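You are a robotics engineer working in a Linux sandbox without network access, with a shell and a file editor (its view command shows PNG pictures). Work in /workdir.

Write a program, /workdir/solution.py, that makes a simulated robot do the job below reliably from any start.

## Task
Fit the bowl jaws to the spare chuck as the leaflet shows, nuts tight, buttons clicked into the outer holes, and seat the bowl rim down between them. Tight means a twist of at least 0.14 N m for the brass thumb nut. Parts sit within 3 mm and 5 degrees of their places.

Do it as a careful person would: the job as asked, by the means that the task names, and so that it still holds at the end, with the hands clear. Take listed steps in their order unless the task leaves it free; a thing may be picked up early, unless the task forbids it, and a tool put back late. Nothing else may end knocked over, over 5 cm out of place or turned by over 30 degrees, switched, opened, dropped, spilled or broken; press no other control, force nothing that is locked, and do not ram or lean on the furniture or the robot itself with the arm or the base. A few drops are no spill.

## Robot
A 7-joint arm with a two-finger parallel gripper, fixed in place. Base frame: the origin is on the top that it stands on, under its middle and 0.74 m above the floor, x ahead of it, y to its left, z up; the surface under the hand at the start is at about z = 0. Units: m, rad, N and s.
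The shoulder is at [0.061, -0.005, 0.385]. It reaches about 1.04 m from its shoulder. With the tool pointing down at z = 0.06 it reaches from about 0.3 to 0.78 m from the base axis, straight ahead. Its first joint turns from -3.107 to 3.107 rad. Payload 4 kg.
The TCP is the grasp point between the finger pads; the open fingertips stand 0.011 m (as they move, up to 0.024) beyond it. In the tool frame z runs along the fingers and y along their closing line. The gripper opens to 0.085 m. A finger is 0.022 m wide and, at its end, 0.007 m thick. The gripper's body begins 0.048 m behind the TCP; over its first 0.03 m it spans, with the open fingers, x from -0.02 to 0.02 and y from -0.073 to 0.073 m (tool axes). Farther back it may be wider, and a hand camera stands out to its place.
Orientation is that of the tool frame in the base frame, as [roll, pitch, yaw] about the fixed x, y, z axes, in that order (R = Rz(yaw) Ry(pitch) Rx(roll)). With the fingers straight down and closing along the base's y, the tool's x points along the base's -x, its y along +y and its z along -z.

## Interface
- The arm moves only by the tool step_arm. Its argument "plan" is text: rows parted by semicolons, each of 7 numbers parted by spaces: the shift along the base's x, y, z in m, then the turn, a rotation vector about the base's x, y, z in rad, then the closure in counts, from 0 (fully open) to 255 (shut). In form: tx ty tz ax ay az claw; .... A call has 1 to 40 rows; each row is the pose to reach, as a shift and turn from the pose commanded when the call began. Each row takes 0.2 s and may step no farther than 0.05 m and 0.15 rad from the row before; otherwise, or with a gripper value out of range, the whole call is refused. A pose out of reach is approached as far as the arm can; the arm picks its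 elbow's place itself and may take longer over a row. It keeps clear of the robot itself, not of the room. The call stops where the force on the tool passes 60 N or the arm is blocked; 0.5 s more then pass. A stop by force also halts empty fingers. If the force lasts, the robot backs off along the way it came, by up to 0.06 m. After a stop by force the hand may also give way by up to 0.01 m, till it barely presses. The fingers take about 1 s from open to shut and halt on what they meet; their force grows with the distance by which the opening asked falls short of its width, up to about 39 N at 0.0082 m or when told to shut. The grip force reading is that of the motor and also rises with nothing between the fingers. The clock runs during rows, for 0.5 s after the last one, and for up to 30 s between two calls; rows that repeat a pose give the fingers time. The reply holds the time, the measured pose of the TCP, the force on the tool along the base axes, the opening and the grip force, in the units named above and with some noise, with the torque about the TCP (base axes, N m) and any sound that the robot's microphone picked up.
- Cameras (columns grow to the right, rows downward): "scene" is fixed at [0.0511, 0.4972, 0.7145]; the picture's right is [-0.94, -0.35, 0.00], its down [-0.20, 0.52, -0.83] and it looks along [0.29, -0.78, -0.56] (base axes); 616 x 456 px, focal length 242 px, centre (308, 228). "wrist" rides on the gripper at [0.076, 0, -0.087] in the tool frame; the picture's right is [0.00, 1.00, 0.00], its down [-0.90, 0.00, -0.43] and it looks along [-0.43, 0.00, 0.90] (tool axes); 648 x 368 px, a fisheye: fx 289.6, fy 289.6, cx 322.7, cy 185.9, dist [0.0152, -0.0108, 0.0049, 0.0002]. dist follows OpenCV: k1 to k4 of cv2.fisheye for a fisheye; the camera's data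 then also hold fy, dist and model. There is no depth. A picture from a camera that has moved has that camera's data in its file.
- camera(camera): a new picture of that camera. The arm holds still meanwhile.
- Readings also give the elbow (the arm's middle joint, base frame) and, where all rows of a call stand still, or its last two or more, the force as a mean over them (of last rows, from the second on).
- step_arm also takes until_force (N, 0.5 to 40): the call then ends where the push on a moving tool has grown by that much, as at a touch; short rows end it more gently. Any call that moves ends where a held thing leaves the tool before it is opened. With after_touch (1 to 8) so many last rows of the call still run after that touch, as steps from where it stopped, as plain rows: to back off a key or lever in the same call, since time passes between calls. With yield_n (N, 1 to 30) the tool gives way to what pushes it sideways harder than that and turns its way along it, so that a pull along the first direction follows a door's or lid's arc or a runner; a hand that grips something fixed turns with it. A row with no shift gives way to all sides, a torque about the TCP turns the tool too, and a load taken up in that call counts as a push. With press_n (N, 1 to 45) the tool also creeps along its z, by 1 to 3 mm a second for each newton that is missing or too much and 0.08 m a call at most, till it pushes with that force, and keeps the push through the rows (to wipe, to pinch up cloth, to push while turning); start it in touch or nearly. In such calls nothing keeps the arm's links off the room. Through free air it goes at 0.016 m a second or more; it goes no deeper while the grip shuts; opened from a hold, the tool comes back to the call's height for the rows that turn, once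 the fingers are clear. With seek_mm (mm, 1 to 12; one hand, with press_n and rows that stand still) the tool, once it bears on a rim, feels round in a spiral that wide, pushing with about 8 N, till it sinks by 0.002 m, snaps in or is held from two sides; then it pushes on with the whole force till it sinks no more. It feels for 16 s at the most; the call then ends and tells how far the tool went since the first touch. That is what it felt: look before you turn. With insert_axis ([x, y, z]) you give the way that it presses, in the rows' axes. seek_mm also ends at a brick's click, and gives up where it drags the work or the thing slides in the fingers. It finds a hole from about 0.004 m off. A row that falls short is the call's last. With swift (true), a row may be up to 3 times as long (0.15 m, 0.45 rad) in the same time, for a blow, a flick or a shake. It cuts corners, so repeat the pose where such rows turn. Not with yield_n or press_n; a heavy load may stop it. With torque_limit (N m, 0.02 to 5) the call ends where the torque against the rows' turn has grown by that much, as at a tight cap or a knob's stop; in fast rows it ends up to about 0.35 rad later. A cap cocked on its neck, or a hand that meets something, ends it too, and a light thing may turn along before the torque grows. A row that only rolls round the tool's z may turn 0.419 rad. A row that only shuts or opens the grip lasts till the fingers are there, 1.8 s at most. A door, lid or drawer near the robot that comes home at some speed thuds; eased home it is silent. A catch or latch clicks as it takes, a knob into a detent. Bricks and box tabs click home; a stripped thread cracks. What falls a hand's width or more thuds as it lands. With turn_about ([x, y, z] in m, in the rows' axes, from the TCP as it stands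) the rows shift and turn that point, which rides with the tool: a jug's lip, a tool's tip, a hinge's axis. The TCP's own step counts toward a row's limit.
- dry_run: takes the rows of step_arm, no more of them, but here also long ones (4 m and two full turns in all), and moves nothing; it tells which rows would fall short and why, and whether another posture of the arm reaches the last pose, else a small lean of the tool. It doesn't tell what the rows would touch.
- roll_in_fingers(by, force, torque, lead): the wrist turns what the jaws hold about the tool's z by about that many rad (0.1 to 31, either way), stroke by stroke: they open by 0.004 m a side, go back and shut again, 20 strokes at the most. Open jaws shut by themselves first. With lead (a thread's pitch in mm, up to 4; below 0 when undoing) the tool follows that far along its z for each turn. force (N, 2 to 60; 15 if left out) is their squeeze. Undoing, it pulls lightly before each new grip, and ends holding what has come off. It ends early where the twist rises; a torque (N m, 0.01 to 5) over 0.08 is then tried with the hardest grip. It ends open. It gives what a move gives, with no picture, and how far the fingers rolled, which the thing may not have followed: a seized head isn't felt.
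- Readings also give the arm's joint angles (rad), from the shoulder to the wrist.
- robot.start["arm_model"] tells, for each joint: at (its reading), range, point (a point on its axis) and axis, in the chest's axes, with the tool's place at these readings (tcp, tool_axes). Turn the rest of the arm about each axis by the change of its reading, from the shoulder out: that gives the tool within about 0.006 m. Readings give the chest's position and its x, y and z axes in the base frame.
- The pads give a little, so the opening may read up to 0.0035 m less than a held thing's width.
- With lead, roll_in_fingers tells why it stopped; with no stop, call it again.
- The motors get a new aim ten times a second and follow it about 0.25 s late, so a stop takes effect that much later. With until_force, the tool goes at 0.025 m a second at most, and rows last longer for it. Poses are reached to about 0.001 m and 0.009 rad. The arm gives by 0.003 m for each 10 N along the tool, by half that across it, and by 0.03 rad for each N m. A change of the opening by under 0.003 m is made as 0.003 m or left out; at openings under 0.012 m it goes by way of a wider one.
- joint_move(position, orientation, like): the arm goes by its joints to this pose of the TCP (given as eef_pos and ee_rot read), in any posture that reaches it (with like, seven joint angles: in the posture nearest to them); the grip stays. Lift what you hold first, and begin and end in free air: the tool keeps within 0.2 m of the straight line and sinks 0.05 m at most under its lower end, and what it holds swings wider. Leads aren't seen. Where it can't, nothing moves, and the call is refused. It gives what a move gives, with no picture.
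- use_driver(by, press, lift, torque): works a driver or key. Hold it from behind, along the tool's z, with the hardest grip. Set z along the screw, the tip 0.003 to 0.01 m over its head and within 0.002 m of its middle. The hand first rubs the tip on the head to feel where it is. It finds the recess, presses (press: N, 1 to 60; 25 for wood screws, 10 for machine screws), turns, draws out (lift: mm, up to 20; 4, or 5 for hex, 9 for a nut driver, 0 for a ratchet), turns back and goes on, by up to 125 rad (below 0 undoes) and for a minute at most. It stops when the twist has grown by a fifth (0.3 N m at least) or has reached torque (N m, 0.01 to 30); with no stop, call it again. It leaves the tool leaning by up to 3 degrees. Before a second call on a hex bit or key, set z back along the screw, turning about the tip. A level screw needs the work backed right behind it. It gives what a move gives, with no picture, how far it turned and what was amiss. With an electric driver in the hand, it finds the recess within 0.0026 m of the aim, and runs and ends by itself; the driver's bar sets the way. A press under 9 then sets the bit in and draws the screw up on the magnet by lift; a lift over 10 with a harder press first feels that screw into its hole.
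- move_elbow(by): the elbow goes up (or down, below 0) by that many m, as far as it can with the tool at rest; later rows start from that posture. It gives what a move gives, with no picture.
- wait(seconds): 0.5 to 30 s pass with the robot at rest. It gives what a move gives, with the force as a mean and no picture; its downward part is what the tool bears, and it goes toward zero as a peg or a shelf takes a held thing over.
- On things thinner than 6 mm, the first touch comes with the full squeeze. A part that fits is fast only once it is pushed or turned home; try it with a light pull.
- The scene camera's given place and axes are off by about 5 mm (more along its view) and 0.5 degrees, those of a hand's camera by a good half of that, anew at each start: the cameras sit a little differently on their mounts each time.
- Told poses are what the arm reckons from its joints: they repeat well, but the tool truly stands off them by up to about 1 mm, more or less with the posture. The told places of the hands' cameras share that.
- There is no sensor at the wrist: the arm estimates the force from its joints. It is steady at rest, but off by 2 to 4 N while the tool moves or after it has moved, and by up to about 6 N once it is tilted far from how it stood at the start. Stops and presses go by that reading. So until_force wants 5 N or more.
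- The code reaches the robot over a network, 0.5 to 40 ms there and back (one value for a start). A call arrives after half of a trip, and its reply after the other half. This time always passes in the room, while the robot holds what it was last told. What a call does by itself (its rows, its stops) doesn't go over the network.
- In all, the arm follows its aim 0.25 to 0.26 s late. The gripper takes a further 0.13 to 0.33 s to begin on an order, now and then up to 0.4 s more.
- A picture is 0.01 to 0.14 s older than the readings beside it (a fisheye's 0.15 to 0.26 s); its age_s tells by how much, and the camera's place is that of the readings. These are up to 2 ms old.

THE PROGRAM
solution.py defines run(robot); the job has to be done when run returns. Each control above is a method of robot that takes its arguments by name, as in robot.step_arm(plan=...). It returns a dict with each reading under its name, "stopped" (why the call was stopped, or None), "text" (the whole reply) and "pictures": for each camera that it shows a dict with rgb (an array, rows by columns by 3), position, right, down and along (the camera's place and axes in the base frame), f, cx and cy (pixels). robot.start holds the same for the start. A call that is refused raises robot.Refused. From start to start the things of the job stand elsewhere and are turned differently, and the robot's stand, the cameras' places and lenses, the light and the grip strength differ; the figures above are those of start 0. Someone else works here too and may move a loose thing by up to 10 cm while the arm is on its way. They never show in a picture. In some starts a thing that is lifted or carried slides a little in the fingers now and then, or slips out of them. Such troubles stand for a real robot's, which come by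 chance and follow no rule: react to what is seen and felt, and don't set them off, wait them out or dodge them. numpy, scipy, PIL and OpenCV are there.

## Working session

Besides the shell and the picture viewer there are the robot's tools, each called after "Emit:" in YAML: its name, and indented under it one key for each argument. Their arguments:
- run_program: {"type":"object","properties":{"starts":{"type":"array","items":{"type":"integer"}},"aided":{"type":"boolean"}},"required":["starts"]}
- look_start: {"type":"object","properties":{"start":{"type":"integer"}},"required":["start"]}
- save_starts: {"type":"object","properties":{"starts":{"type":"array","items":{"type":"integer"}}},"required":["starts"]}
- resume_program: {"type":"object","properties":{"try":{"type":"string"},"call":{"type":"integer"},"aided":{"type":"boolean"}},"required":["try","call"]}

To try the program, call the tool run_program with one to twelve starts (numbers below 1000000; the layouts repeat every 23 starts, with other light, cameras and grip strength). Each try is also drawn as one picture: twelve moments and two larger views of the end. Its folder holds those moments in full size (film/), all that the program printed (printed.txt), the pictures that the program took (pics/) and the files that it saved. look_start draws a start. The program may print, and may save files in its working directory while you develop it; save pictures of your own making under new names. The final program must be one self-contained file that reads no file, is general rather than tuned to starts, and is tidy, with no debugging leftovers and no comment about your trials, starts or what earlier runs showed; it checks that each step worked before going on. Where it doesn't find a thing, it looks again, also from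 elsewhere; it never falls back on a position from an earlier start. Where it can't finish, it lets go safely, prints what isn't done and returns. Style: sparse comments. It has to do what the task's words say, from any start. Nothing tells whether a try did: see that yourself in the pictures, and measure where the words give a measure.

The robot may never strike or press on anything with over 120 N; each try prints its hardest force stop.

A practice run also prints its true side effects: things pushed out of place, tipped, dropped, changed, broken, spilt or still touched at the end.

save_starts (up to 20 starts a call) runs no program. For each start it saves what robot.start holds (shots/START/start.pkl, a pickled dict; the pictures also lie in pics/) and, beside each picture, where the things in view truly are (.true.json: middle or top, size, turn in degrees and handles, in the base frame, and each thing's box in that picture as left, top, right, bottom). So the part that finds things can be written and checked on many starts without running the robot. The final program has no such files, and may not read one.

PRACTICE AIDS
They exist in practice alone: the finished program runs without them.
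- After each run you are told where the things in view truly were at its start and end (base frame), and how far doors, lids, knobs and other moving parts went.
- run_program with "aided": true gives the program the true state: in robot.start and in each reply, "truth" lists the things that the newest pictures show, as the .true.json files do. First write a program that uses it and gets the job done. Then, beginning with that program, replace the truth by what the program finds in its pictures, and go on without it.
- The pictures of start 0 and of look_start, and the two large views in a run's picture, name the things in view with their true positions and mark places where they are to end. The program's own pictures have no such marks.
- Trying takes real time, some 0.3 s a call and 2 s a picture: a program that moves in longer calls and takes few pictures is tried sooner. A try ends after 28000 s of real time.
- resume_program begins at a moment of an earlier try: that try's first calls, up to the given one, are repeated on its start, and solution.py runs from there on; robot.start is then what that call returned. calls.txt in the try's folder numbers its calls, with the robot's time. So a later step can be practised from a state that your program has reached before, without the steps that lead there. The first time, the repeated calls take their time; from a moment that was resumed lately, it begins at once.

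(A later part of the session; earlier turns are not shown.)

View /tmp/p.png

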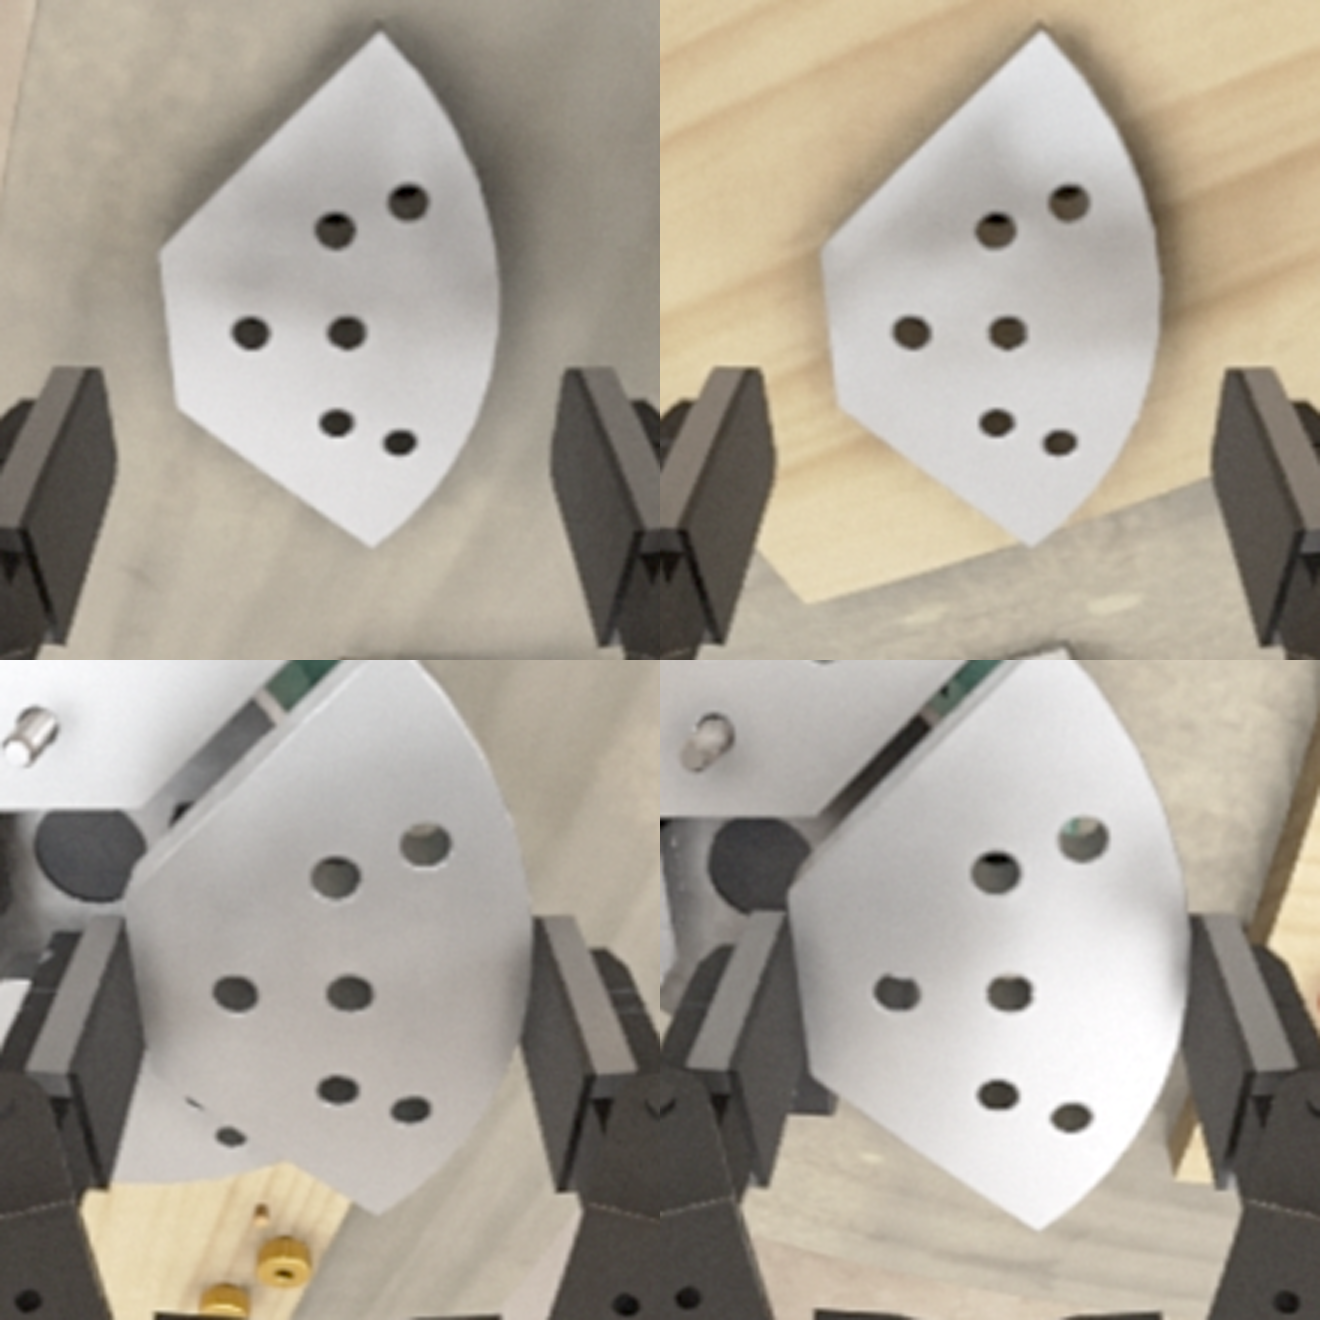

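```bash
cd /workdir/dev; ls; wc -l src/*; cat build.sh; cat src/a_geom.py src/b_arm.py
```

```text
G0.pkl
arm0.py
ba.py
base.py
build.sh
devwrap.py
e1.py
e2.py
e3.py
e4.py
ed.py
ex1.py
ex10.py
ex11.py
ex12.py
ex13.py
ex14.py
ex2.py
ex3.py
ex4.py
ex5.py
ex6.py
ex7.py
ex8.py
ex9.py
exlib.py
expick.py
lg.sh
lib.py
lib_old.py
mkres.py
n1.py
n10.py
n11.py
n12.py
n2.py
n3.py
n4.py
n5.py
n6.py
n7.py
n8.py
n9.py
notes.sh
plates.pkl
q.py
rooms.pkl
s1.py
s2.py
s3.py
s4.py
s5.py
s6.py
s7.py
src
src_022
src_027
src_029
survey.py
t1.py
t10.py
t11.py
t12.py
t13.py
t14.py
t15.py
t16.py
t17.py
t18.py
t19.py
t2.py
t20.py
t21.py
t22.py
t3.py
t4.py
t5.py
t6.py
t7.py
t8.py
t9.py
tools.py
  131 src/a_geom.py
  151 src/b_arm.py
  220 src/c_view.py
  159 src/d_shapes.py
  202 src/e_find.py
  121 src/f_room.py
  280 src/g_plan.py
  259 src/h_hand.py
  364 src/i_job.py
 1887 total
#!/bin/bash
# build.sh [experiment.py] : dev build with the spy wrapper; build.sh final : the clean program
cd /workdir/dev
if [ "$1" = final ]; then cat src/*.py | grep -v '^ *note(' > ../solution.py; else cat src/*.py $@ devwrap.py > ../solution.py; fi
cat src/*.py > lib.py
python3 -m py_compile ../solution.py
"""Fits four jaw plates, four thumb nuts, eight buttons and a bowl to the spare chuck."""
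import contextlib
import copy
import functools
import itertools
import math

import cv2
import numpy as np
from scipy.ndimage import gaussian_filter1d
from scipy.spatial import ConvexHull
from scipy.spatial.transform import Rotation

X, Y, Z = np.eye(3)
MM = 0.001
DEG = math.pi / 180

# The parts, in metres. A plate's origin is the chuck's axis in its top face, y along its slide.
BOARD_Z = 0.018
FACE_Z, SLIDE_Z, STUD_Z = 0.0723, 0.080, 0.102
STUD_R, PIN_R, INNER_R, OUTER_R = 0.033, 0.050, 0.052, 0.065
PLATE_T, PLATE_IN, PLATE_OUT, HOLE_R = 0.010, 0.0182, 0.0767, 0.0036
PLATE_MID = np.array([0, (PLATE_IN + PLATE_OUT) / 2, 0])
DECK_Z = SLIDE_Z + PLATE_T
NUT_R, NUT_H, HEAD_H, BOSS_R, BORE_R = 0.010, 0.014, 0.0105, 0.0065, 0.0038
BUTTON_R, BUTTON_H, CROWN_R, CROWN_H, STEM_R, STEM_H = 0.008, 0.016, 0.00605, 0.004, 0.0027, 0.009
BOWL_R, BOWL_H, FOOT_R, FOOT_H = 0.0558, 0.056, 0.0216, 0.010
JAW_BOARD, BUTTON_BOARD = (0.135, 0.130), (0.105, 0.130)

FULL_GAP, FINGER = 0.085, 0.022


class Failed(Exception):
    """The job cannot go on."""


class Setback(Exception):
    """A step went wrong and may be tried again."""


def unit(v):
    v = np.asarray(v, float)
    return v / np.maximum(np.linalg.norm(v, axis=-1, keepdims=True), 1e-12)


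def norm(v):
    return float(np.linalg.norm(v))


def cross(a, b):
    a, b = np.asarray(a, float), np.asarray(b, float)
    return a[..., [1, 2, 0]] * b[..., [2, 0, 1]] - a[..., [2, 0, 1]] * b[..., [1, 2, 0]]


def turn(v):
    return cv2.Rodrigues(np.array(v, float))[0]


def turn_of(R):
    return Rotation.from_matrix(R).as_rotvec()


def squared(M):
    u, _, vt = np.linalg.svd(M)
    return u @ vt


def yawed(a):
    return turn(a * Z)


def heading(v):
    return math.atan2(v[1], v[0])


def toward(a):
    return np.array([math.cos(a), math.sin(a), 0.0])


def wrap(a, period=2 * math.pi):
    return (a + period / 2) % period - period / 2


def at_height(p, z):
    return np.array([p[0], p[1], z])


def apart(p, q):
    return math.hypot(p[0] - q[0], p[1] - q[1])


def near_any(p, places, within):
    return any(apart(p, place) < within for place in places)


def hand_axes(side, lean=0.0):
    """Tool axes with the camera on the heading `side` and the fingers swung that way by `lean`."""
    return yawed(side) @ turn(-lean * Y) @ np.diag([1.0, -1.0, -1.0])


def tip_length(gap):
    """How far the fingertips stand beyond the TCP at this opening."""
    return math.sqrt(0.0575 ** 2 - (gap / 2 - 0.0055) ** 2) - 0.033


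class Pose:
    def __init__(self, p, R=None):
        self.p = np.array(p, float)
        self.R = np.eye(3) if R is None else np.array(R, float)

    def __call__(self, points):
        return np.asarray(points, float) @ self.R.T + self.p

    def __matmul__(self, other):
        return Pose(self(other.p), self.R @ other.R)

    def inv(self):
        return Pose(-self.R.T @ self.p, self.R.T)

    def shifted(self, d):
        return Pose(self.p + d, self.R)

    def blend(self, other, s):
        return Pose(self.p + s * (other.p - self.p), turn(s * turn_of(other.R @ self.R.T)) @ self.R)

    @property
    def tilt(self):
        return math.acos(np.clip(self.R[2, 2], -1, 1))


NOMINAL_MOUNT = Pose([0.0762, 0, -0.087], squared(np.array([[0, 1, 0], [-0.9026, 0, -0.4304], [-0.4304, 0, 0.9026]]).T))


class Kinematics:
    def __init__(self, start):
        model = start['arm_model']
        chest = Pose(start['chest position'], np.array(start['chest axes']).T)
        self.rest = np.array(model['at'])
        self.low, self.high = np.array(model['range']).T
        self.points = chest(model['point'])
        self.axes = unit(model['axis']) @ chest.R.T
        self.tool = chest @ Pose(model['tcp'], squared(np.array(model['tool_axes']).T))
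        self.shoulder = at_height(self.points[0], self.points[1][2])
        self.upper = norm(self.points[3] - self.points[1])
        self.fore = norm(self.points[5] - self.points[3])
        self.hand = norm(self.tool.p - self.points[5])

    def forward(self, q):
        R, t = np.eye(3), np.zeros(3)
        points, axes = [], []
        for point, axis, angle in zip(self.points, self.axes, q - self.rest):
            points.append(R @ point + t)
            axes.append(R @ axis)
            R = R @ turn(axis * angle)
            t = points[-1] - R @ point
        return Pose(t, R) @ self.tool, np.array(points), np.array(axes)

    def azimuth(self, p):
        return heading(p - self.shoulder)

    def span(self, pose):
        return norm(pose.p - pose.R[:, 2] * self.hand - self.shoulder)

    def in_span(self, pose):
        return 0.256 < self.span(pose) < self.upper + self.fore - 0.008

    def solve(self, pose, q):
        """Joint angles for this pose near q, with the third joint kept."""
        q, free = q.copy(), [0, 1, 3, 4, 5, 6]
        for _ in range(25):
            now, points, axes = self.forward(q)
            miss = np.r_[pose.p - now.p, 0.3 * turn_of(pose.R @ now.R.T)]
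            if norm(miss) < 3e-4:
                q[6] = wrap(q[6])
                return q
            J = np.c_[cross(axes, now.p - points), 0.3 * axes].T[:, free]
            step = np.linalg.solve(J.T @ J + 1e-5 * np.eye(6), J.T @ miss)
            q[free] += step * min(1.0, 0.5 / np.abs(step).max())
        return None

    def posture(self, pose):
        """An elbow-up posture with room in every joint, or None."""
        if not self.in_span(pose):
            return None
        wrist = pose.p - pose.R[:, 2] * self.hand - self.shoulder
        a, b, d = self.upper, self.fore, norm(wrist)
        bend = math.pi - math.acos((a * a + b * b - d * d) / (2 * a * b))
        lift = math.acos(wrist[2] / d) - math.acos((a * a + d * d - b * b) / (2 * a * d))
        swing = heading(wrist)
        pitch = math.pi - math.asin(np.clip(pose.R[:, 2] @ toward(swing), -1, 1))
        seed = np.array([swing, lift, 0, bend, 0, pitch - lift - bend, wrap(heading(pose.R[:, 0]) - swing)])
        for swivel in (0, 0.3, -0.3, 0.6, -0.6):
            seed[2] = swivel
            q = self.solve(pose, seed)
            room = np.array([0.1, 0.1, 0.1, 0.02, 0.1, 0.05, 0.12])
            if q is not None and np.all(q > self.low + room) and np.all(q < self.high - room):
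                return q
        return None


class Arm:
    """Moves the robot, and keeps its readings and the pose that it was last sent to."""

    def __init__(self, robot):
        self.robot = robot
        self.kin = Kinematics(robot.start)
        self.mount = NOMINAL_MOUNT
        self.claw = self.clicks = 0
        self.read(robot.start)

    def read(self, reply, aim=None):
        self.pose = Pose(reply['eef_pos'], Rotation.from_euler('xyz', reply['ee_rot']).as_matrix())
        self.q = np.array(reply['joint angles'], float)
        self.gap = reply['finger_gap']
        self.force = np.array(reply['contact_force'], float)
        self.stopped = reply['stopped']
        self.clicks += 'snap' in reply['text']
        self.aim = aim if aim is not None and not self.stopped else self.pose
        if norm(self.aim.p - self.pose.p) > 2 * MM + 0.8 * MM * norm(self.force):
            self.aim = self.pose

    def send(self, poses, **options):
        rows = (np.r_[p.p - self.aim.p, turn_of(p.R @ self.aim.R.T)] for p in poses)
        plan = '; '.join(' '.join('%.5f' % v for v in row) + ' %d' % self.claw for row in rows)
        self.read(self.robot.step_arm(plan=plan, **options), None if 'press_n' in options else poses[-1])

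    def path(self, goals, step):
        poses, last = [], self.aim
        for goal in goals:
            n = max(1, math.ceil(max(norm(goal.p - last.p) / step, norm(turn_of(goal.R @ last.R.T)) / 0.12)))
            poses += [last.blend(goal, (i + 1) / n) for i in range(n)]
            last = goal
        return poses

    def move(self, *goals, step=0.03, rest=1, **options):
        """Straight lines through the goals. Tells whether the arm got there unstopped."""
        poses = self.path(goals, step) + [goals[-1]] * rest
        for i in range(0, len(poses), 40):
            self.send(poses[i:i + 40], **options)
            if self.stopped:
                return False
        return True

    def shift(self, d, **options):
        return self.move(self.aim.shifted(d), **options)

    def settle(self, goal):
        """Makes up for a miss that is larger than the joints' smallest steps."""
        for _ in range(2):
            miss = goal.p - self.pose.p
            if norm(miss) > 0.75 * MM and not self.stopped:
                self.shift(0.7 * miss)

    def swing(self, goal, q=None, halvings=2):
        """A move by the joints, which also sets the elbow upright. Tells whether the robot took it."""
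        q = self.kin.posture(goal) if q is None else q
        rpy = Rotation.from_matrix(goal.R).as_euler('xyz')
        try:
            self.read(self.robot.joint_move(position=goal.p.tolist(), orientation=rpy.tolist(), like=q.tolist()), goal)
            return True
        except self.robot.Refused:
            half = (self.q + q) / 2
            if not halvings or not self.swing(self.kin.forward(half)[0], half, halvings - 1):
                return False
            return bool(self.stopped) or self.swing(goal, q, halvings - 1)

    def grip(self, gap):
        self.claw = int(np.clip(round(255 * (1 - gap / FULL_GAP)), 0, 255))
        self.send([self.aim] * 3)

    def screw(self, by, torque):
        """Screws what is between the fingers down, or up if `by` is below 0. Tells whether the torque was reached."""
        self.read(self.robot.roll_in_fingers(by=by, lead=math.copysign(1.0, by), torque=torque))
        self.claw = round(255 * (1 - self.gap / FULL_GAP))
        return 'twist' in (self.stopped or '')

    def pause(self, seconds=0.5):
        self.read(self.robot.wait(seconds=seconds), self.aim)

    def look(self):
        picture = self.robot.camera(camera='wrist')['pictures']['wrist']
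        return View(picture, self.pose, self.mount, self.gap)
```

```bash
cd /workdir/dev; cat src/f_room.py src/g_plan.py
```

```text
def box(low, high):
    return np.array(list(itertools.product(*zip(low, high))), float)


@functools.lru_cache(maxsize=64)
def hand_points(gap):
    """Spheres (place and radius) that cover the fingers and the hand, in the tool's frame."""
    h, t = gap / 2, tip_length(gap)
    pad = np.array([(0, 0), (3.5, 0), (7, 0), (0, 6), (8.5, 6), (0, 13), (11, 13), (0, 23), (14, 23), (0, 36),
                    (14, 36)]) * MM
    ledge = np.array([(11.7, 5.4), (13.5, 10), (14, 16)]) * MM
    link = np.array([(8, 44), (24, 44), (28, 60)]) * MM
    points = [[x * MM, s * (h + y), t - z, 0] for s in (-1, 1) for x in (-11, -5.5, 0, 5.5, 11) for y, z in pad]
    points += [[x * MM, s * (h + y), t - z, 0] for s in (-1, 1) for x in (-6.5, 0, 6.5) for y, z in ledge]
    points += [[x, s * (h + y), t - z, 0.008] for s in (-1, 1) for x in (-0.013, 0.013) for y, z in link]
    points += [[0, s * y, -0.075, 0.024] for s in (-1, 1) for y in (0.02, 0.05)]
    points += [[0, 0, z, 0.046] for z in (-0.115, -0.16, -0.21, -0.26)] + [[-0.04, 0, -0.1, 0.024]]
    points += [[0.082, 0, -0.098, 0.024]] + [[0.057, y, -0.148, 0.026] for y in (-0.03, 0, 0.03)]
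    return np.array(points)


class Room:
    """What stands on the bench, as convex solids."""

    def __init__(self, kin):
        self.kin = kin
        self.chuck = self.leaflet = None
        self.boards, self.pegs = {}, []
        self.loose, self.fitted = [], []
        self.bumps, self.unproven = [], []
        foot = at_height(kin.shoulder, 0)
        self.stand = [np.array([[0, 0, 1.0, 0]]), solid(foot + box((-0.16, -0.13, 0.05), (0.075, 0.225, 0.1))),
                      solid(foot + turned_hull([(0.055, 0), (0.06, 0.43)]))]
        self.rebuild()

    def rebuild(self):
        boards = self.boards
        self.fixed = self.stand + [solid(pose(box((-x, -y, 0), (x, y, BOARD_Z)))) for (x, y), pose in boards.items()]
        self.fixed += [solid(boards[JAW_BOARD](p + box((-0.003, -0.003, 0), (0.003, 0.003, 0.007)))) for p in self.pegs]
        if self.leaflet:
            self.fixed.append(solid(self.leaflet(np.vstack([SHEET, box((-0.21, 0, 0), (0.21, 0.195, 0.006))]))))
        if self.chuck:
            self.fixed += [solid(self.chuck(turned_hull(profile, 12))) for profile in
                           ([(0.07, 0), (0.07, 0.02)], [(0.059, 0), (0.059, SLIDE_Z)])]
            self.fixed += [solid(self.seat(k)(hole + box((-0.003, -0.003, -PLATE_T), (0.003, 0.003, top))))
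                           for k in range(4) for hole, top in zip(HOLES, (STUD_Z - DECK_Z, 0))]

    def seat(self, k):
        return self.chuck @ Pose(DECK_Z * Z, yawed(k * math.pi / 2))

    def parts(self, kind, fitted=False):
        return [part for part in (self.fitted if fitted else self.loose) if part.kind.upright is kind]

    def unfitted(self, kind):
        return kind.count - len(self.parts(kind, True))

    def missing(self, kind):
        return len(self.parts(kind)) < self.unfitted(kind)

    def drop(self, part):
        self.loose = [other for other in self.loose if other is not part]

    def bumped(self, pose):
        """How often the fingers have met something unforeseen on their way to a grip like this."""
        return sum(apart(pose.p, b.p) < 0.012 and abs(pose.R[:, 1] @ b.R[:, 1]) > 0.93 for b in self.bumps)

    def floor(self, p):
        """The height of the surface at this place."""
        if self.chuck and apart(p, self.chuck.p) < PLATE_OUT and len(self.parts(PLATE, True)) == 4:
            return DECK_Z
        on_board = any(np.all(np.abs(pose.inv()(p)[:2]) < half) for half, pose in self.boards.items())
        return BOARD_Z if on_board else 0.0

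    def rested(self, view, plate):
        """A plate's pose, made exact where it lies flat."""
        level = PLATE_T + (BOARD_Z if plate(PLATE_MID)[2] > PLATE_T + BOARD_Z / 2 else 0)
        if plate.tilt < 7 * DEG and abs(plate(PLATE_MID)[2] - level) < 0.006:
            fit = Fit([view], plate_shape, laid_flat(view, plate, level), LEVEL, (2, 1.5, 1.5))
            if fit.match > Fit([view], plate_shape, plate, FREE, (1.5,)).match - 0.1:
                return fit.pose
        return plate

    def gaps(self, without=None):
        """A function that tells how far each of some spheres is from everything but one part."""
        solids = self.fixed + [part.solid for part in self.loose + self.fitted if part is not without]
        planes, starts = np.vstack(solids), np.cumsum([0] + [len(s) for s in solids[:-1]])

        def distances(pose, spheres):
            outside = np.maximum.reduceat(pose(spheres[:, :3]) @ planes[:, :3].T + planes[:, 3], starts, axis=1)
            return outside.min(1) - spheres[:, 3]
        return distances

    def gauge(self, without=None):
        distances = self.gaps(without)
        return lambda pose, spheres: float(distances(pose, spheres).min())

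    def forearm(self, q):
        """The tool's pose at these joint angles, and spheres round the forearm in its frame."""
        pose, joints, _ = self.kin.forward(q)
        return pose, np.c_[pose.inv()(np.linspace(joints[3], joints[5], 6)), np.full(6, 0.06)]

    def true_boards(self, view):
        """Follows a board that has been shifted a little."""
        for half, pose in self.boards.items():
            still = Fit([view], board_shape(half), pose, [MM / 3, MM / 3, 0, 0, 0, 0.002], (1.5,))
            moved = Fit([view], board_shape(half), pose, [0.004, 0.004, 0, 0, 0, 0.03], (10, 7, 5, 3, 2, 1.5))
            note('board %.2f %.2f %d' % (still.match, moved.match, moved.count), (moved.pose.p - pose.p)[:2] * 1000)
            if moved.holds(max(still.match + 0.15, 0.55), 50):
                self.boards[half] = moved.pose
                self.rebuild()

    def update(self, view, kind, found):
        """Takes in the parts that a view shows."""
        fitted, near = self.parts(kind, True), min(kind.radius * 1.6, 0.04)
        found = [part for part in found if all(norm(part.middle - other.middle) > 0.008 for other in fitted)]
        old = [part for part in self.parts(kind) if all(apart(part.middle, new.middle) > near for new in found)]
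        old.sort(key=lambda part: view.sees(view.project(part.pose(part.kind.hull))).mean())
        self.loose = [part for part in self.loose if part.kind.upright is not kind]
        self.loose += (found + old)[:kind.count - len(fitted)]


class Grip:
    """A way to hold a part: the tool's pose in the part's frame.

    A square grip serves to fit the part. With any other it is put down again, turned by `tumble` to the lie `after`."""

    def __init__(self, kind, hold, lean, depth, aside=0.0, across=0.0, over=None):
        middle, angle, self.width = hold
        self.opening = self.width + kind.play
        corner = -FINGER / 2 * np.clip(lean / (35 * DEG), -1, 1)
        R = hand_axes(angle, lean)
        anchor = middle - (depth - (FINGER / 2 - abs(corner)) * abs(math.sin(lean))) * Z
        self.tool = Pose(anchor - R @ [corner + aside, across, tip_length(self.width)], R)
        self.square = kind.upright is kind and (kind is not PLATE or abs(lean) < 23 * DEG)
        self.useful = self.square or over is not None
        self.after, self.tumble = kind, Pose((0, 0, 0))
        if over is not None:
            self.after = kind.upright.lies[kind.upright.lies.index(kind) - 1]
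            self.tumble = Pose(self.after.centre, turn(math.pi / 2 * Y) @ yawed(-over)) @ Pose(-kind.centre)
        if over is not None and kind is OVERTURNED:
            # The plate is stood on a tip, leaning well past upright, and left to sink onto its other face.
            tip = PLATE_CORNERS[0] * math.cos(over) * X - PLATE_T * Z
            self.tumble = (Pose(tip, turn((lean - 125 * DEG) * math.cos(over) * Y)) @ Pose(-tip)
                           @ Pose(kind.centre, turn(math.pi * Y)) @ Pose(-kind.centre))
        self.cost = (2 * abs(lean) + 2.5 * max(-lean, 0) + 150 * (kind.depths[0] - depth) + 300 * abs(aside)
                     + 200 * abs(across) + (0 if self.useful else 1 if kind is PLATE else 4))


def grips_of(kind):
    leans = np.arange(-30, 41 if kind.upright is kind is not PLATE else 66, 5) * DEG
    grips = [Grip(kind, *choice) for choice in itertools.product(kind.holds, leans, kind.depths)]
    if kind is PLATE:
        grips += [Grip(kind, *choice, across=across * MM) for across in (-2.5, 2.5)
                  for choice in itertools.product(kind.holds, leans[2:11:2], kind.depths[:3])]
    elif kind is OVERTURNED:
        grips += [Grip(kind, hold, lean, kind.depths[0], over=hold[1]) for hold in kind.holds for lean in leans[-3:]]
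    else:
        grips += [Grip(kind, hold, 0, kind.depths[0], aside * MM) for hold in kind.holds for aside in (-7, -4, 4, 7)]
    for (way, extent), lean in itertools.product(kind.tumbles, np.array([-35, -30, 50, 55, 60, 65]) * DEG):
        hold = ((extent - FINGER * math.cos(lean)) * toward(way), way + (lean < 0) * math.pi, kind.holds[0][2])
        grips += [Grip(kind, hold, lean, depth, over=way) for depth in kind.depths]
    return sorted(grips, key=lambda grip: grip.cost)


GRIPS = {lie: grips_of(lie) for kind in KINDS for lie in kind.lies}
BUMP = 10
UNDERSIDE = np.c_[PLATE_EDGE[::2, :3] - 0.85 * PLATE_T * Z, np.zeros(len(PLATE_EDGE[::2]))]
SURROUNDS = np.vstack([np.c_[r * CIRCLE + z * Z, np.zeros(len(CIRCLE))]
                       for r, z in ((0.04, -0.005), (0.055, -0.005), (0.07, -0.005), (0.04, 0.07), (0.07, 0.07))])
DRAG_SPOTS = np.array([(0, 52, 0), (0, 66, 0), (20, 56, 0), (-20, 56, 0), (0, 32, 0), (36, 56, 0), (-36, 56, 0)]) * MM
# Where a plate can be pushed round: the place on its rim, the way of the push and the sense of the turn.
PUSHES = [(np.array([s * x, y, 0]), unit([s * dx, dy, 0]), s * sense) for s in (-1, 1)
          for x, y, dx, dy, sense in ((0.044, 0.046, -1, 1, 1), (0.044, 0.063, -0.57, -0.82, -1))]


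def cheapest(options):
    """What goes with the least cost among (cost, choice) pairs, or None."""
    return min(options, key=lambda option: option[0], default=(0, None))[1]


def way_out(part):
    return part.pose.R[:, 2] if part.pose.tilt < 45 * DEG else Z


class Planner:
    """Chooses poses and paths that the arm can reach and that touch nothing."""

    def __init__(self, arm, room):
        self.arm, self.room, self.kin = arm, room, arm.kin

    def effort(self, pose, spheres, clearance, margin):
        """What it costs to go to a pose; None where it is out of reach or too tight."""
        if not self.kin.in_span(pose):
            return None
        room = clearance(pose, spheres)
        q = self.kin.posture(pose) if room > margin else None
        if q is None or clearance(*self.room.forearm(q)) < 0:
            return None
        return (0.05 * np.abs(q - self.arm.q).max() + 100 * max(2.5 * MM - room, 0)
                + max(abs(q[6]) - 2.4, 0) + abs(q[2]))

    def approachable(self, pose, way, spheres, clearance, margin):
        steps = [pose.shifted(way * d) for d in (0.008, 0.018, 0.035)]
        return (all(self.kin.in_span(p) and clearance(p, spheres) > margin for p in steps)
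                and self.kin.posture(steps[-1]) is not None)

    def grip(self, part, margin=0.6 * MM, like=None, without=None):
        """The cost of the best grip for a loose part, and that grip. `like` is a tool pose to keep near."""
        clearance, best = self.room.gauge(without or part), (math.inf, None)
        for grip in GRIPS[part.kind]:
            if grip.cost > best[0]:
                break
            pose = part.pose @ grip.tool
            cost = grip.cost + (2 * norm(turn_of(pose.R @ like.R.T)) if like and grip.square else 0)
            cost += BUMP * self.room.bumped(pose)
            if cost > best[0] or not self.kin.in_span(pose):
                continue
            wide = hand_points(grip.opening)
            effort = self.effort(pose, np.vstack([wide, hand_points(grip.width)]), clearance, margin)
            if effort is None or cost + effort > best[0]:
                continue
            if part.kind is PLATE and grip.square and self.seating(PLATE, grip, grip.tool.inv(), part) is None:
                effort += 1.0
            if cost + effort < best[0] and self.approachable(pose, way_out(part), wide, clearance, margin):
                best = (cost + effort, grip)
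        return best

    def push(self, plate):
        """A push with shut fingers that turns a plate's length along the arm's reach: start, stroke and way out."""
        out, normal, options = toward(self.kin.azimuth(plate.middle)), plate.pose.R[:, 2], []
        skew, far = heading(out) - heading(plate.pose.R[:, 0]), apart(plate.middle, self.kin.shoulder)
        beside, clear_of_all, spheres = self.room.gauge(plate), self.room.gauge(), hand_points(0.0)
        for (point, way, sense), side, lean in itertools.product(PUSHES, range(0, 360, 15), range(-20, 61, 10)):
            R, way = hand_axes(side * DEG, lean * DEG), plate.pose.R @ way
            overhang = -R[:, 2] @ way + 0.25 * abs(R[:, 1] @ way)
            if overhang > 0.6 or (far < 0.25 and way @ out < -0.3):
                continue
            tips = spheres[spheres[:, 3] == 0, :3] @ R.T
            lowest = np.min(tips @ normal)
            tips = tips[tips @ normal < lowest + 7 * MM]
            front = tips[tips @ way > np.max(tips @ way) - 2 * MM].mean(0)
            start = Pose(plate.pose(point) - front + normal * (front @ normal - lowest - 7 * MM) - 8 * MM * way, R)
            angle = (sense * skew) % math.pi
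            stroke = way * (8 * MM + np.clip(angle / DEG, 12, 30) * MM)
            cost = self.effort(start, spheres, clear_of_all, MM)
            on_the_way = (self.effort(start.shifted(s * stroke), spheres, beside, MM) for s in (0.5, 1))
            if cost is None or None in on_the_way:
                continue
            cost += angle + 1.5 * max(overhang, 0) + 0.5 * abs(lean * DEG) + 0.3 * (way @ out) * np.sign(far - 0.5)
            options += [(cost + n, (start, stroke, up)) for n, up in enumerate((way_out(plate), Z, -R[:, 2]))
                        if self.approachable(start, up, spheres, clear_of_all, MM)]
        return cheapest(options)

    def strokes(self, plate, vain):
        """Level shifts that take a plate to where it can be gripped, or to where there is more room; the best first."""
        room, gaps, options = self.room, self.room.gaps(plate), []
        before, lie = np.minimum(gaps(plate.pose, UNDERSIDE), MM), yawed(heading(plate.pose.R[:, 0]))
        for way in map(toward, np.arange(0, 360, 15) * DEG):
            jam = 0
            for n in range(1, 21):
                stroke = n * 5 * MM * way
                jam = max(jam, np.max(before - gaps(plate.pose.shifted(stroke), UNDERSIDE)))
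                if jam > 7 * MM:
                    break
                levels = {room.floor(plate.middle + stroke + 0.015 * d) for d in (X, -X, Y, -Y)}
                spot = at_height(plate.middle + stroke, min(levels) + PLATE_T)
                if n not in (4, 8, 14, 20) or len(levels) > 1 or spot[2] > plate.middle[2] + 0.012:
                    continue
                there = Part(PLATE, Pose(spot, lie) @ Pose(-PLATE_MID))
                outside = np.maximum(np.abs(room.boards[JAW_BOARD].inv()(spot)[:2] + 0.2 * X) - [0.34, 0.14], 0)
                cost = (0.1 * n + 400 * jam + 8 * np.mean(gaps(Pose(spot), SURROUNDS) < 0) + 30 * outside.sum()
                        + 30 * max(plate.middle[2] - spot[2] - 0.02, 0) + 3 * sum(unit(v) @ way > 0.8 for v in vain))
                options.append((cost, stroke, there))
        ranked = []
        for cost, stroke, there in sorted(options, key=lambda option: option[0])[:40]:
            effort, grip = self.grip(there, 3 * MM, without=plate)
            clear = grip and grip.useful and gaps(there.pose, UNDERSIDE).min() > -2 * MM
            ranked.append((cost + (min(effort, 4) if clear else 5), stroke))
        return [stroke for _, stroke in sorted(ranked, key=lambda option: option[0])]

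    def drag(self, plate, vain):
        """A stroke with shut fingers on a plate's top, and where it starts. `vain` are strokes that did not help."""
        clearance, spheres = self.room.gauge(plate), hand_points(0.0)
        starts = []
        for spot, side, lean in itertools.product(DRAG_SPOTS, range(0, 360, 30), (0, 15, 30, 45)):
            R = hand_axes(side * DEG, lean * DEG)
            tips = spheres[spheres[:, 3] == 0, :3] @ R.T
            depth = tips @ plate.pose.R[:, 2]
            start = Pose(plate.pose(spot) - tips[depth < depth.min() + MM].mean(0), R)
            cost = self.effort(start, spheres, clearance, MM)
            if cost is not None and self.approachable(start, Z, spheres, clearance, MM):
                starts.append((cost + 1.5 * lean * DEG + 30 * apart(spot, DRAG_SPOTS[0]), start))
        starts.sort(key=lambda option: option[0])
        for stroke in self.strokes(plate, vain) if starts else ():
            for _, start in starts:
                if None not in (self.effort(start.shifted(s * stroke), spheres, clearance, 0) for s in (1, 0.6, 0.3)):
                    return start, stroke
        return None

    def seats(self, kind):
        """The places that are still free for this kind."""
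        room = self.room
        if kind is PLATE:
            seats = [room.seat(k) for k in range(4)]
        elif kind is NUT:
            seats = [Pose(room.seat(k)(HOLES[0] + NUT_H * Z)) for k in range(4)]
        elif kind is BUTTON:
            plates = room.parts(PLATE, True)
            plates = [plate for plate in plates if near_any(plate.middle, room.unproven, 0.01)] or plates
            seats = [Pose(plate.pose(hole + BUTTON_H * Z)) for plate in plates for hole in HOLES[4:]]
        else:
            seats = [Pose(room.chuck((DECK_Z + BOWL_H) * Z))]
        taken = room.parts(kind, True)
        return [seat for seat in seats if all(apart(seat(kind.middle), part.middle) > 0.01 for part in taken)]

    def seating(self, kind, grip, held, without=None):
        """The free seat that is best reached with a part held so."""
        clearance, spheres, options = self.room.gauge(without), hand_points(grip.opening), []
        for seat, angle in itertools.product(self.seats(kind), [0] if kind is PLATE else range(0, 360, 15)):
            place = seat @ Pose((0, 0, 0), yawed(angle * DEG))
            pose = place @ held.inv()
            cost = self.effort(pose, spheres, clearance, 0.3 * MM)
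            if cost is not None and self.kin.posture(pose.shifted(0.05 * Z)) is not None:
                options.append((cost + 0.3 * abs(wrap(heading(pose.R[:, 0]) - self.kin.azimuth(pose.p))), place))
        return cheapest(options)

    def parking(self, grip, held):
        """A free place on a board from which the held part can be taken further: the part there and the tool's pose."""
        kind, options = grip.after, []
        for half, board in self.room.boards.items():
            xs, ys = (np.arange(kind.radius + 0.005 - h, h - kind.radius - 0.005, 0.02) for h in half)
            for x, y, angle in itertools.product(xs, ys, range(0, 360, 20)):
                spot = board([x, y, BOARD_Z + kind.heights[-1]])
                place = Pose(spot, yawed(angle * DEG)) @ Pose(-kind.middle)
                pose = place @ grip.tumble @ held.inv()
                cost = (norm(pose.p - self.arm.pose.p) + 0.05 * norm(turn_of(pose.R @ self.arm.pose.R.T))
                        + 2 * max(abs(apart(spot, self.kin.shoulder) - 0.48) - 0.15, 0))
                options.append((cost, place, pose))
        clearance, spheres = self.room.gauge(), hand_points(grip.opening)
        body = np.array([(a + b) / 2 for a, b in itertools.combinations_with_replacement(kind.hull, 2)])
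        body = np.c_[body[:, :2], np.tile([0.0125 - kind.heights[-1], 0.012], (len(body), 1))]
        for _, place, pose in sorted(options, key=lambda option: option[0]):
            if (clearance(place, body) > 0 and self.effort(pose.shifted(6 * MM * Z), spheres, clearance, 0) is not None
                    and self.approachable(pose, Z, spheres, clearance, 0)):
                again = self.grip(Part(kind, place))[1]
                if again and again.useful:
                    return Part(kind, place), pose
        return None

    def vantage(self, point, distance):
        """A pose from which the camera looks down on a point."""
        clearance, spheres, options = self.room.gauge(), hand_points(FULL_GAP), []
        spot = self.arm.mount(unit([0, -0.12, 1]) * distance)
        end = spot + 0.05 * unit(self.arm.mount.p - spot)
        sight = np.c_[np.linspace(self.arm.mount.p, end, 10), np.full(10, 0.03)]
        for side, lean in itertools.product(np.arange(-4, 4) * math.pi / 4, np.arange(0, 1.3, 0.16)):
            R = hand_axes(self.kin.azimuth(point) + side, lean)
            pose = Pose(point - R @ spot, R)
            cost = self.effort(pose, spheres, clearance, 0.02)
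            if cost is not None:
                hidden = max(-clearance(pose, sight), 0)
                options.append((cost + abs(lean - 0.32) + 0.03 * abs(side) + 30 * hidden, pose))
        return cheapest(options)

    def spanned(self, pose):
        """This pose, drawn in or out till the arm spans it."""
        out = toward(self.kin.azimuth(pose.p)) * (-1 if self.kin.span(pose) > 0.5 else 1)
        poses = (pose.shifted(d * out) for d in np.arange(0, 0.25, 0.005))
        return next((p for p in poses if self.kin.in_span(p)), pose)

    def raised(self, pose, z):
        return pose if pose.p[2] >= z else self.spanned(Pose(at_height(pose.p, z), pose.R))

    def waypoint(self, goal):
        """A high and easy pose on the way to a goal."""
        side = self.kin.azimuth((self.arm.pose.p + goal.p) / 2)
        return Pose(at_height(self.kin.shoulder, 0.28) + 0.45 * toward(side), hand_axes(side))

    def route(self, goal, spheres):
        """The stops of the lowest clear way to a goal, by the joints."""
        clearance, best = self.room.gauge(), (-math.inf, None)
        start = self.arm.pose
        need = min(0.015, clearance(start, spheres) - MM, clearance(goal, spheres) - MM)
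        for z in (0, 0.1, 0.13, 0.16, 0.19, 0.23, 0.28, 0.34):
            stops = [self.raised(p, z) for p in (start, goal) if p.p[2] < z] + [goal]
            postures = [self.arm.q] + [self.kin.posture(p) for p in stops]
            if any(q is None for q in postures):
                continue
            least = math.inf
            for a, b in zip(postures, postures[1:]):
                for q in np.linspace(a, b, 2 + int(np.abs(b - a).max() / 0.025))[1:]:
                    pose, forearm = self.room.forearm(q)
                    least = min(least, clearance(pose, np.vstack([spheres, forearm])))
                    if least < min(need, best[0]):
                        break
            if least >= need:
                return stops
            best = max(best, (least, stops), key=lambda option: option[0])
        return best[1] if best[0] > 0.002 else None
```

```bash
cd /workdir/dev; cat src/h_hand.py; cat t22.py
```

```text
class Hand:
    """Moves about the room, looks, and picks parts up and puts them down."""

    def __init__(self, robot):
        self.arm = Arm(robot)
        self.room = Room(self.arm.kin)
        self.planner = Planner(self.arm, self.room)
        self.kind = self.grip = self.held = None
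        self.last_seen = self.undropped = self.source = None
        self.tried, self.nudged = [], []

    def spheres(self):
        hand = hand_points(round(self.arm.gap, 3))
        if self.held is None:
            return hand
        return np.vstack([hand, np.c_[self.held(self.kind.hull), np.zeros(len(self.kind.hull))]])

    def check(self):
        """Raises a setback if the last move lost the part or was stopped."""
        self.check_grip()
        if self.arm.stopped:
            raise Setback('a move was stopped (%s)' % self.arm.stopped)

    def check_grip(self):
        if self.held is None:
            return
        self.last_seen = (self.arm.pose @ self.held)(self.kind.middle)
        if 'left the tool' in (self.arm.stopped or '') or self.arm.gap < 0.7 * self.grip.width:
            self.held = None
            if self.kind is PLATE and self.undropped is None:
                self.undropped = [part.middle for part in self.room.parts(PLATE)]
            raise Setback('the %s slipped out of the fingers' % self.kind.name)

    def follow(self, goal):
        stops = self.planner.route(goal, self.spheres())
        for stop in stops or ():
            if not self.arm.swing(stop):
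                return False
            self.check()
        return stops is not None

    def travel(self, goal):
        if not self.follow(goal) and not (self.follow(self.planner.waypoint(goal)) and self.follow(goal)):
            raise Setback('there is no clear way')

    def move(self, goal, step=0.01, exact=False):
        self.arm.move(goal, step=step, rest=2)
        self.check()
        if exact:
            self.arm.settle(goal)
            self.check()

    def rise(self, d, step=0.01):
        self.move(self.planner.spanned(self.arm.aim.shifted(d)), step)

    def touch(self, d, step, force=6):
        """Moves till something is felt, and tells whether it was."""
        free = self.arm.shift(d, step=step, until_force=force, rest=0)
        self.check_grip()
        return not free

    def look(self):
        self.arm.pause()
        self.check_grip()
        return self.arm.look()

    def view_of(self, point, distance):
        """A view of a point from about this far, or None."""
        for farther in (0, 0.04, 0.09):
            pose = self.planner.vantage(point, distance + farther)
            if pose:
                self.travel(pose)
                return self.look()
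        return None

    def scan(self, view, centre, half, kinds=KINDS):
        """Notes the parts that a view shows near a place."""
        if self.room.leaflet:
            view.blank(self.room.leaflet(SHEET))
        found = []
        for kind in kinds:
            parts = find_parts(view, self.room, kind, centre, half)
            self.room.update(view, kind, parts)
            found += [part for part in parts if part in self.room.loose]
        return found

    def search(self, kinds, centre):
        """Looks at a place and then round it till no part of these kinds is missing. Tells whether none is."""
        self.arm.grip(FULL_GAP)
        out = self.arm.kin.azimuth(centre)
        spots = [(centre, 0.3)] + [(centre + 0.14 * toward(out + a * DEG), 0.24) for a in (0, 90, 270, 180)]
        for spot, distance in spots:
            view = self.view_of(at_height(spot, BOARD_Z), distance)
            if view:
                self.room.true_boards(view)
                self.scan(view, spot, distance * 0.8, kinds)
            note('search', [len(self.room.parts(k)) for k in kinds])
            if not any(self.room.missing(kind) for kind in kinds):
                return True
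        return False

    def locate(self, part, grip):
        """Looks at a part from two places close by, and gives it anew."""
        views, kind = [], part.kind.upright
        tool = (part.pose @ grip.tool).shifted(-part.middle) if grip and grip.square else None
        for height in (0.075, 0.03):
            if tool:
                pose = self.planner.spanned(tool.shifted(part.middle + height * way_out(part)))
                self.move(pose, step=0.015) if views else self.travel(pose)
                view = self.look()
            else:
                view = self.view_of(part.middle, 0.14 + height * 1.2)
            found = self.scan(view, part.middle, 0.13) if view else []
            near = [p for p in found if p.kind.upright is kind and apart(p.middle, part.middle) < 0.015]
            if not near:
                self.room.drop(part)
                self.last_seen = part.middle
                raise Setback('a %s is not where it was' % kind.name)
            views.append(view)
            part = near[0]
        better = part
        if kind is not PLATE:
            better = identify(views, self.room, kind.lies, part.centre)[0] or part
            note('located', kind.name, kind.lies.index(better.kind), better.middle)
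        elif part.pose.tilt > 0:
            better = Part(part.kind, Fit(views, kind.shape, part.pose, FREE, (3, 2, 1.5, 1.5)).pose)
            note('located', kind.name, better.middle, better.pose.tilt / DEG, heading(better.pose.R[:, 0]) / DEG)
        self.room.drop(part)
        self.room.loose.append(better)
        return better

    def choose(self, kind):
        """The loose part to take next and a likely grip: any on or by the chuck first, troublesome ones last."""
        options = []
        for part in self.room.parts(kind):
            cost, grip = self.planner.grip(part, -3 * MM)
            cost = min(cost, 8) - 10 * (apart(part.middle, self.room.chuck.p) < 0.135)
            options.append((cost + 3 * sum(apart(p, part.middle) < 0.01 for p in self.tried), (part, grip)))
        return cheapest(options)

    def pick(self, kind):
        """Takes up a part. A plate that the fingers cannot get at is nudged instead."""
        part, grip = self.choose(kind)
        self.tried.append(part.middle)
        self.arm.grip(max(grip.opening, 0.055) if grip else FULL_GAP)
        part = self.locate(part, grip)
        cost, grip = self.planner.grip(part, like=self.arm.pose)
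        if kind is PLATE and cost > 2 * BUMP and self.nudge(part):
            return
        if grip is None:
            raise Setback('no grip on a %s is clear' % kind.name)
        note('grip', grip.width, math.acos(-grip.tool.R[2, 2]) / DEG * np.sign(grip.tool.R[2, 0]), grip.cost, grip.useful)
        pose, way = part.pose @ grip.tool, way_out(part)
        if norm(turn_of(pose.R @ self.arm.pose.R.T)) > 0.3 or not grip.square:
            self.arm.grip(grip.opening)
            self.travel(pose.shifted(0.035 * way))
        self.arm.grip(grip.opening)
        self.move(pose.shifted(0.022 * way), exact=True)
        self.touch(-0.022 * way, 0.004, 8)
        if norm(self.arm.pose.p - pose.p) > (2 if self.arm.stopped else 3) * MM:
            self.room.bumps.append(pose)
            raise Setback('the fingers met something beside a %s' % kind.name)
        self.arm.settle(pose)
        held = self.arm.pose.inv() @ part.pose
        self.arm.grip(0)
        self.room.drop(part)
        self.last_seen = self.source = part.middle
        if abs(self.arm.gap - grip.width) > 0.004:
            raise Setback('the fingers did not take the %s' % kind.name)
        self.kind, self.grip, self.held = part.kind, grip, held
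        if grip.square:
            held.p[1] -= held(kind.middle)[1]
        self.rise(0.012 * way, 0.004)
        self.rise(0.025 * Z)

    def nudge(self, plate):
        """Drags a plate that is hemmed in, pushes one that is out of reach, and tries other ways if it stays."""
        vain = [stroke for middle, stroke in self.nudged if apart(middle, plate.middle) < 4 * MM]
        ways = [(self.drag, self.planner.drag(plate, vain)), (self.push, self.planner.push(plate))]
        hemmed = self.planner.grip(plate, -math.inf)[1] is not None
        if len(vain) % 4 == 3 if hemmed else len(vain) % 2 == 0:
            ways.reverse()
        act, plan = next((way for way in ways if way[1]), (None, None))
        if plan is None:
            return False
        self.nudged.append((plate.middle, plan[1]))
        self.arm.grip(0)
        act(*plan)
        self.room.drop(plate)
        self.room.bumps, self.last_seen = [], plate.middle
        return True

    def push(self, start, stroke, way):
        note('push', stroke * 1000, start.R[:, 2])
        self.travel(start.shifted(0.035 * way))
        if not self.touch(-0.035 * way, 0.004, 8):
            self.touch(stroke, 0.004, 15)
            self.arm.shift(-4 * MM * unit(stroke), step=0.004)
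        self.rise(0.035 * way)

    def drag(self, start, stroke):
        arm = self.arm
        note('drag', stroke * 1000, start.R[:, 2])
        self.travel(start.shifted(0.03 * Z))
        if self.touch(-0.036 * Z, 0.003):
            arm.send([arm.aim] * 4 + arm.path([arm.aim.shifted(stroke)], 0.003), press_n=12, insert_axis=[0, 0, -1])
        arm.shift(0.015 * Z, step=0.005)
        self.rise(0.025 * Z)

    def feel(self, view):
        """Measures how the part sits in the fingers, where it may have slid."""
        kind, pose, axes = self.kind, view.tool @ self.held, view.tool.R
        loose = [0.008, 0.004, 0.008, 0.1, 0.15, 0.1] if kind is PLATE else [0, 0.001, 0.004, 0, 0, 0]
        fit = Fit([view], kind.shape, pose, loose, (6, 4, 2.5, 1.5, 1.5) if kind is PLATE else (1.5, 1.5), axes)
        for slide in (0, 4, -4, 8, -8):
            other = Fit([view], kind.shape, pose.shifted(slide * MM * axes[:, 2]), loose, axes=axes)
            if other.match > fit.match + 0.15 and other.count > 0.7 * fit.count:
                fit = other
        seen = view.tool.inv() @ fit.pose
        note('feel %.2f %d' % (fit.match, fit.count), (seen(kind.middle) - self.held(kind.middle)) * 1000, turn_of(seen.R @ self.held.R.T) / DEG, self.arm.gap)
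        if fit.match < 0.35:
            raise Setback('the %s does not sit square in the fingers' % kind.name)
        if kind is PLATE or abs(seen.p[2] - self.held.p[2]) > 1.2 * MM:
            self.held = seen

    def release(self, lift=0.03):
        self.held = None
        self.arm.grip(self.grip.opening)
        self.rise(lift * Z, 0.008)

    def park(self):
        """Puts the held part down on a free place."""
        parking = self.planner.parking(self.grip, self.held)
        if parking is None:
            raise Setback('there is no free place for the %s' % self.kind.name)
        part, pose = parking
        note('park', part.middle, pose.R[:, 2])
        self.travel(pose.shifted(0.035 * Z))
        self.move(pose.shifted(0.014 * Z), exact=True)
        self.touch(-0.02 * Z, 0.002, 5)
        note('parked', (self.arm.pose.p - pose.p) * 1000, self.arm.force)
        self.room.loose.append(part)
        self.last_seen = None
        if self.kind is OVERTURNED and part.kind is PLATE:
            self.held = None
            self.arm.grip(FULL_GAP)
            self.rise(-0.05 * pose.R[:, 2], 0.005)
        self.release()

    def let_go(self):
        """Lowers whatever is in the fingers till it rests, and leaves it."""
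        arm = self.arm
        if arm.claw == 255 and arm.gap > 0.004:
            arm.shift(-arm.aim.p[2] * Z, step=0.004, until_force=6, rest=0)
        self.held = None
        arm.grip(max(arm.gap + 0.01, 0.03) if arm.claw == 255 else arm.gap)
        arm.move(self.planner.spanned(arm.aim.shifted(0.04 * Z)), step=0.01)
from tools import *
import time
ims=[]
for run,ns,n in (('029_start172',91,155),('029_start172',168,178),('029_start172',263,271),('029_start173',49,56),('029_start173',137,174),('029_start173',274,283),('029_start174',168,178),('027_start149',535,542)):
    vs,_=at(run,ns)
    n=max(int(f[-14:-10]) for f in glob.glob('/workdir/runs/%s/v*'%run) if int(f[-14:-10])<=n)
    v,j=at(run,n); j.room.true_boards(vs)
    j.scan(v,v.tool.p,0.15,[L.PLATE])
    p=min(j.room.parts(L.PLATE),key=lambda p:L.apart(p.middle,v.tool.p))
    t=time.time(); d=j.planner.drag(p,[])
    print(run,n,p.middle,'tilt %.0f'%(p.pose.tilt/L.DEG),'grip',j.planner.grip(p)[0],d and (p.pose.inv()(d[0]([0,0,.024])).round(3),d[0].R[:,2].round(2),(d[1]*1000).round()),'%.1fs'%(time.time()-t))
    im=draw(v,[(L.plate_shape,p.pose),(L.board_shape(L.JAW_BOARD),j.room.boards[L.JAW_BOARD])])
    if d:
        a,b=v.project([d[0]([0,0,.024]),d[0]([0,0,.024])+d[1]]).astype(int); cv2.arrowedLine(im,tuple(map(int,a)),tuple(map(int,b)),(0,0,255),2)
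    ims.append(im)
save(tile(ims,2))
```

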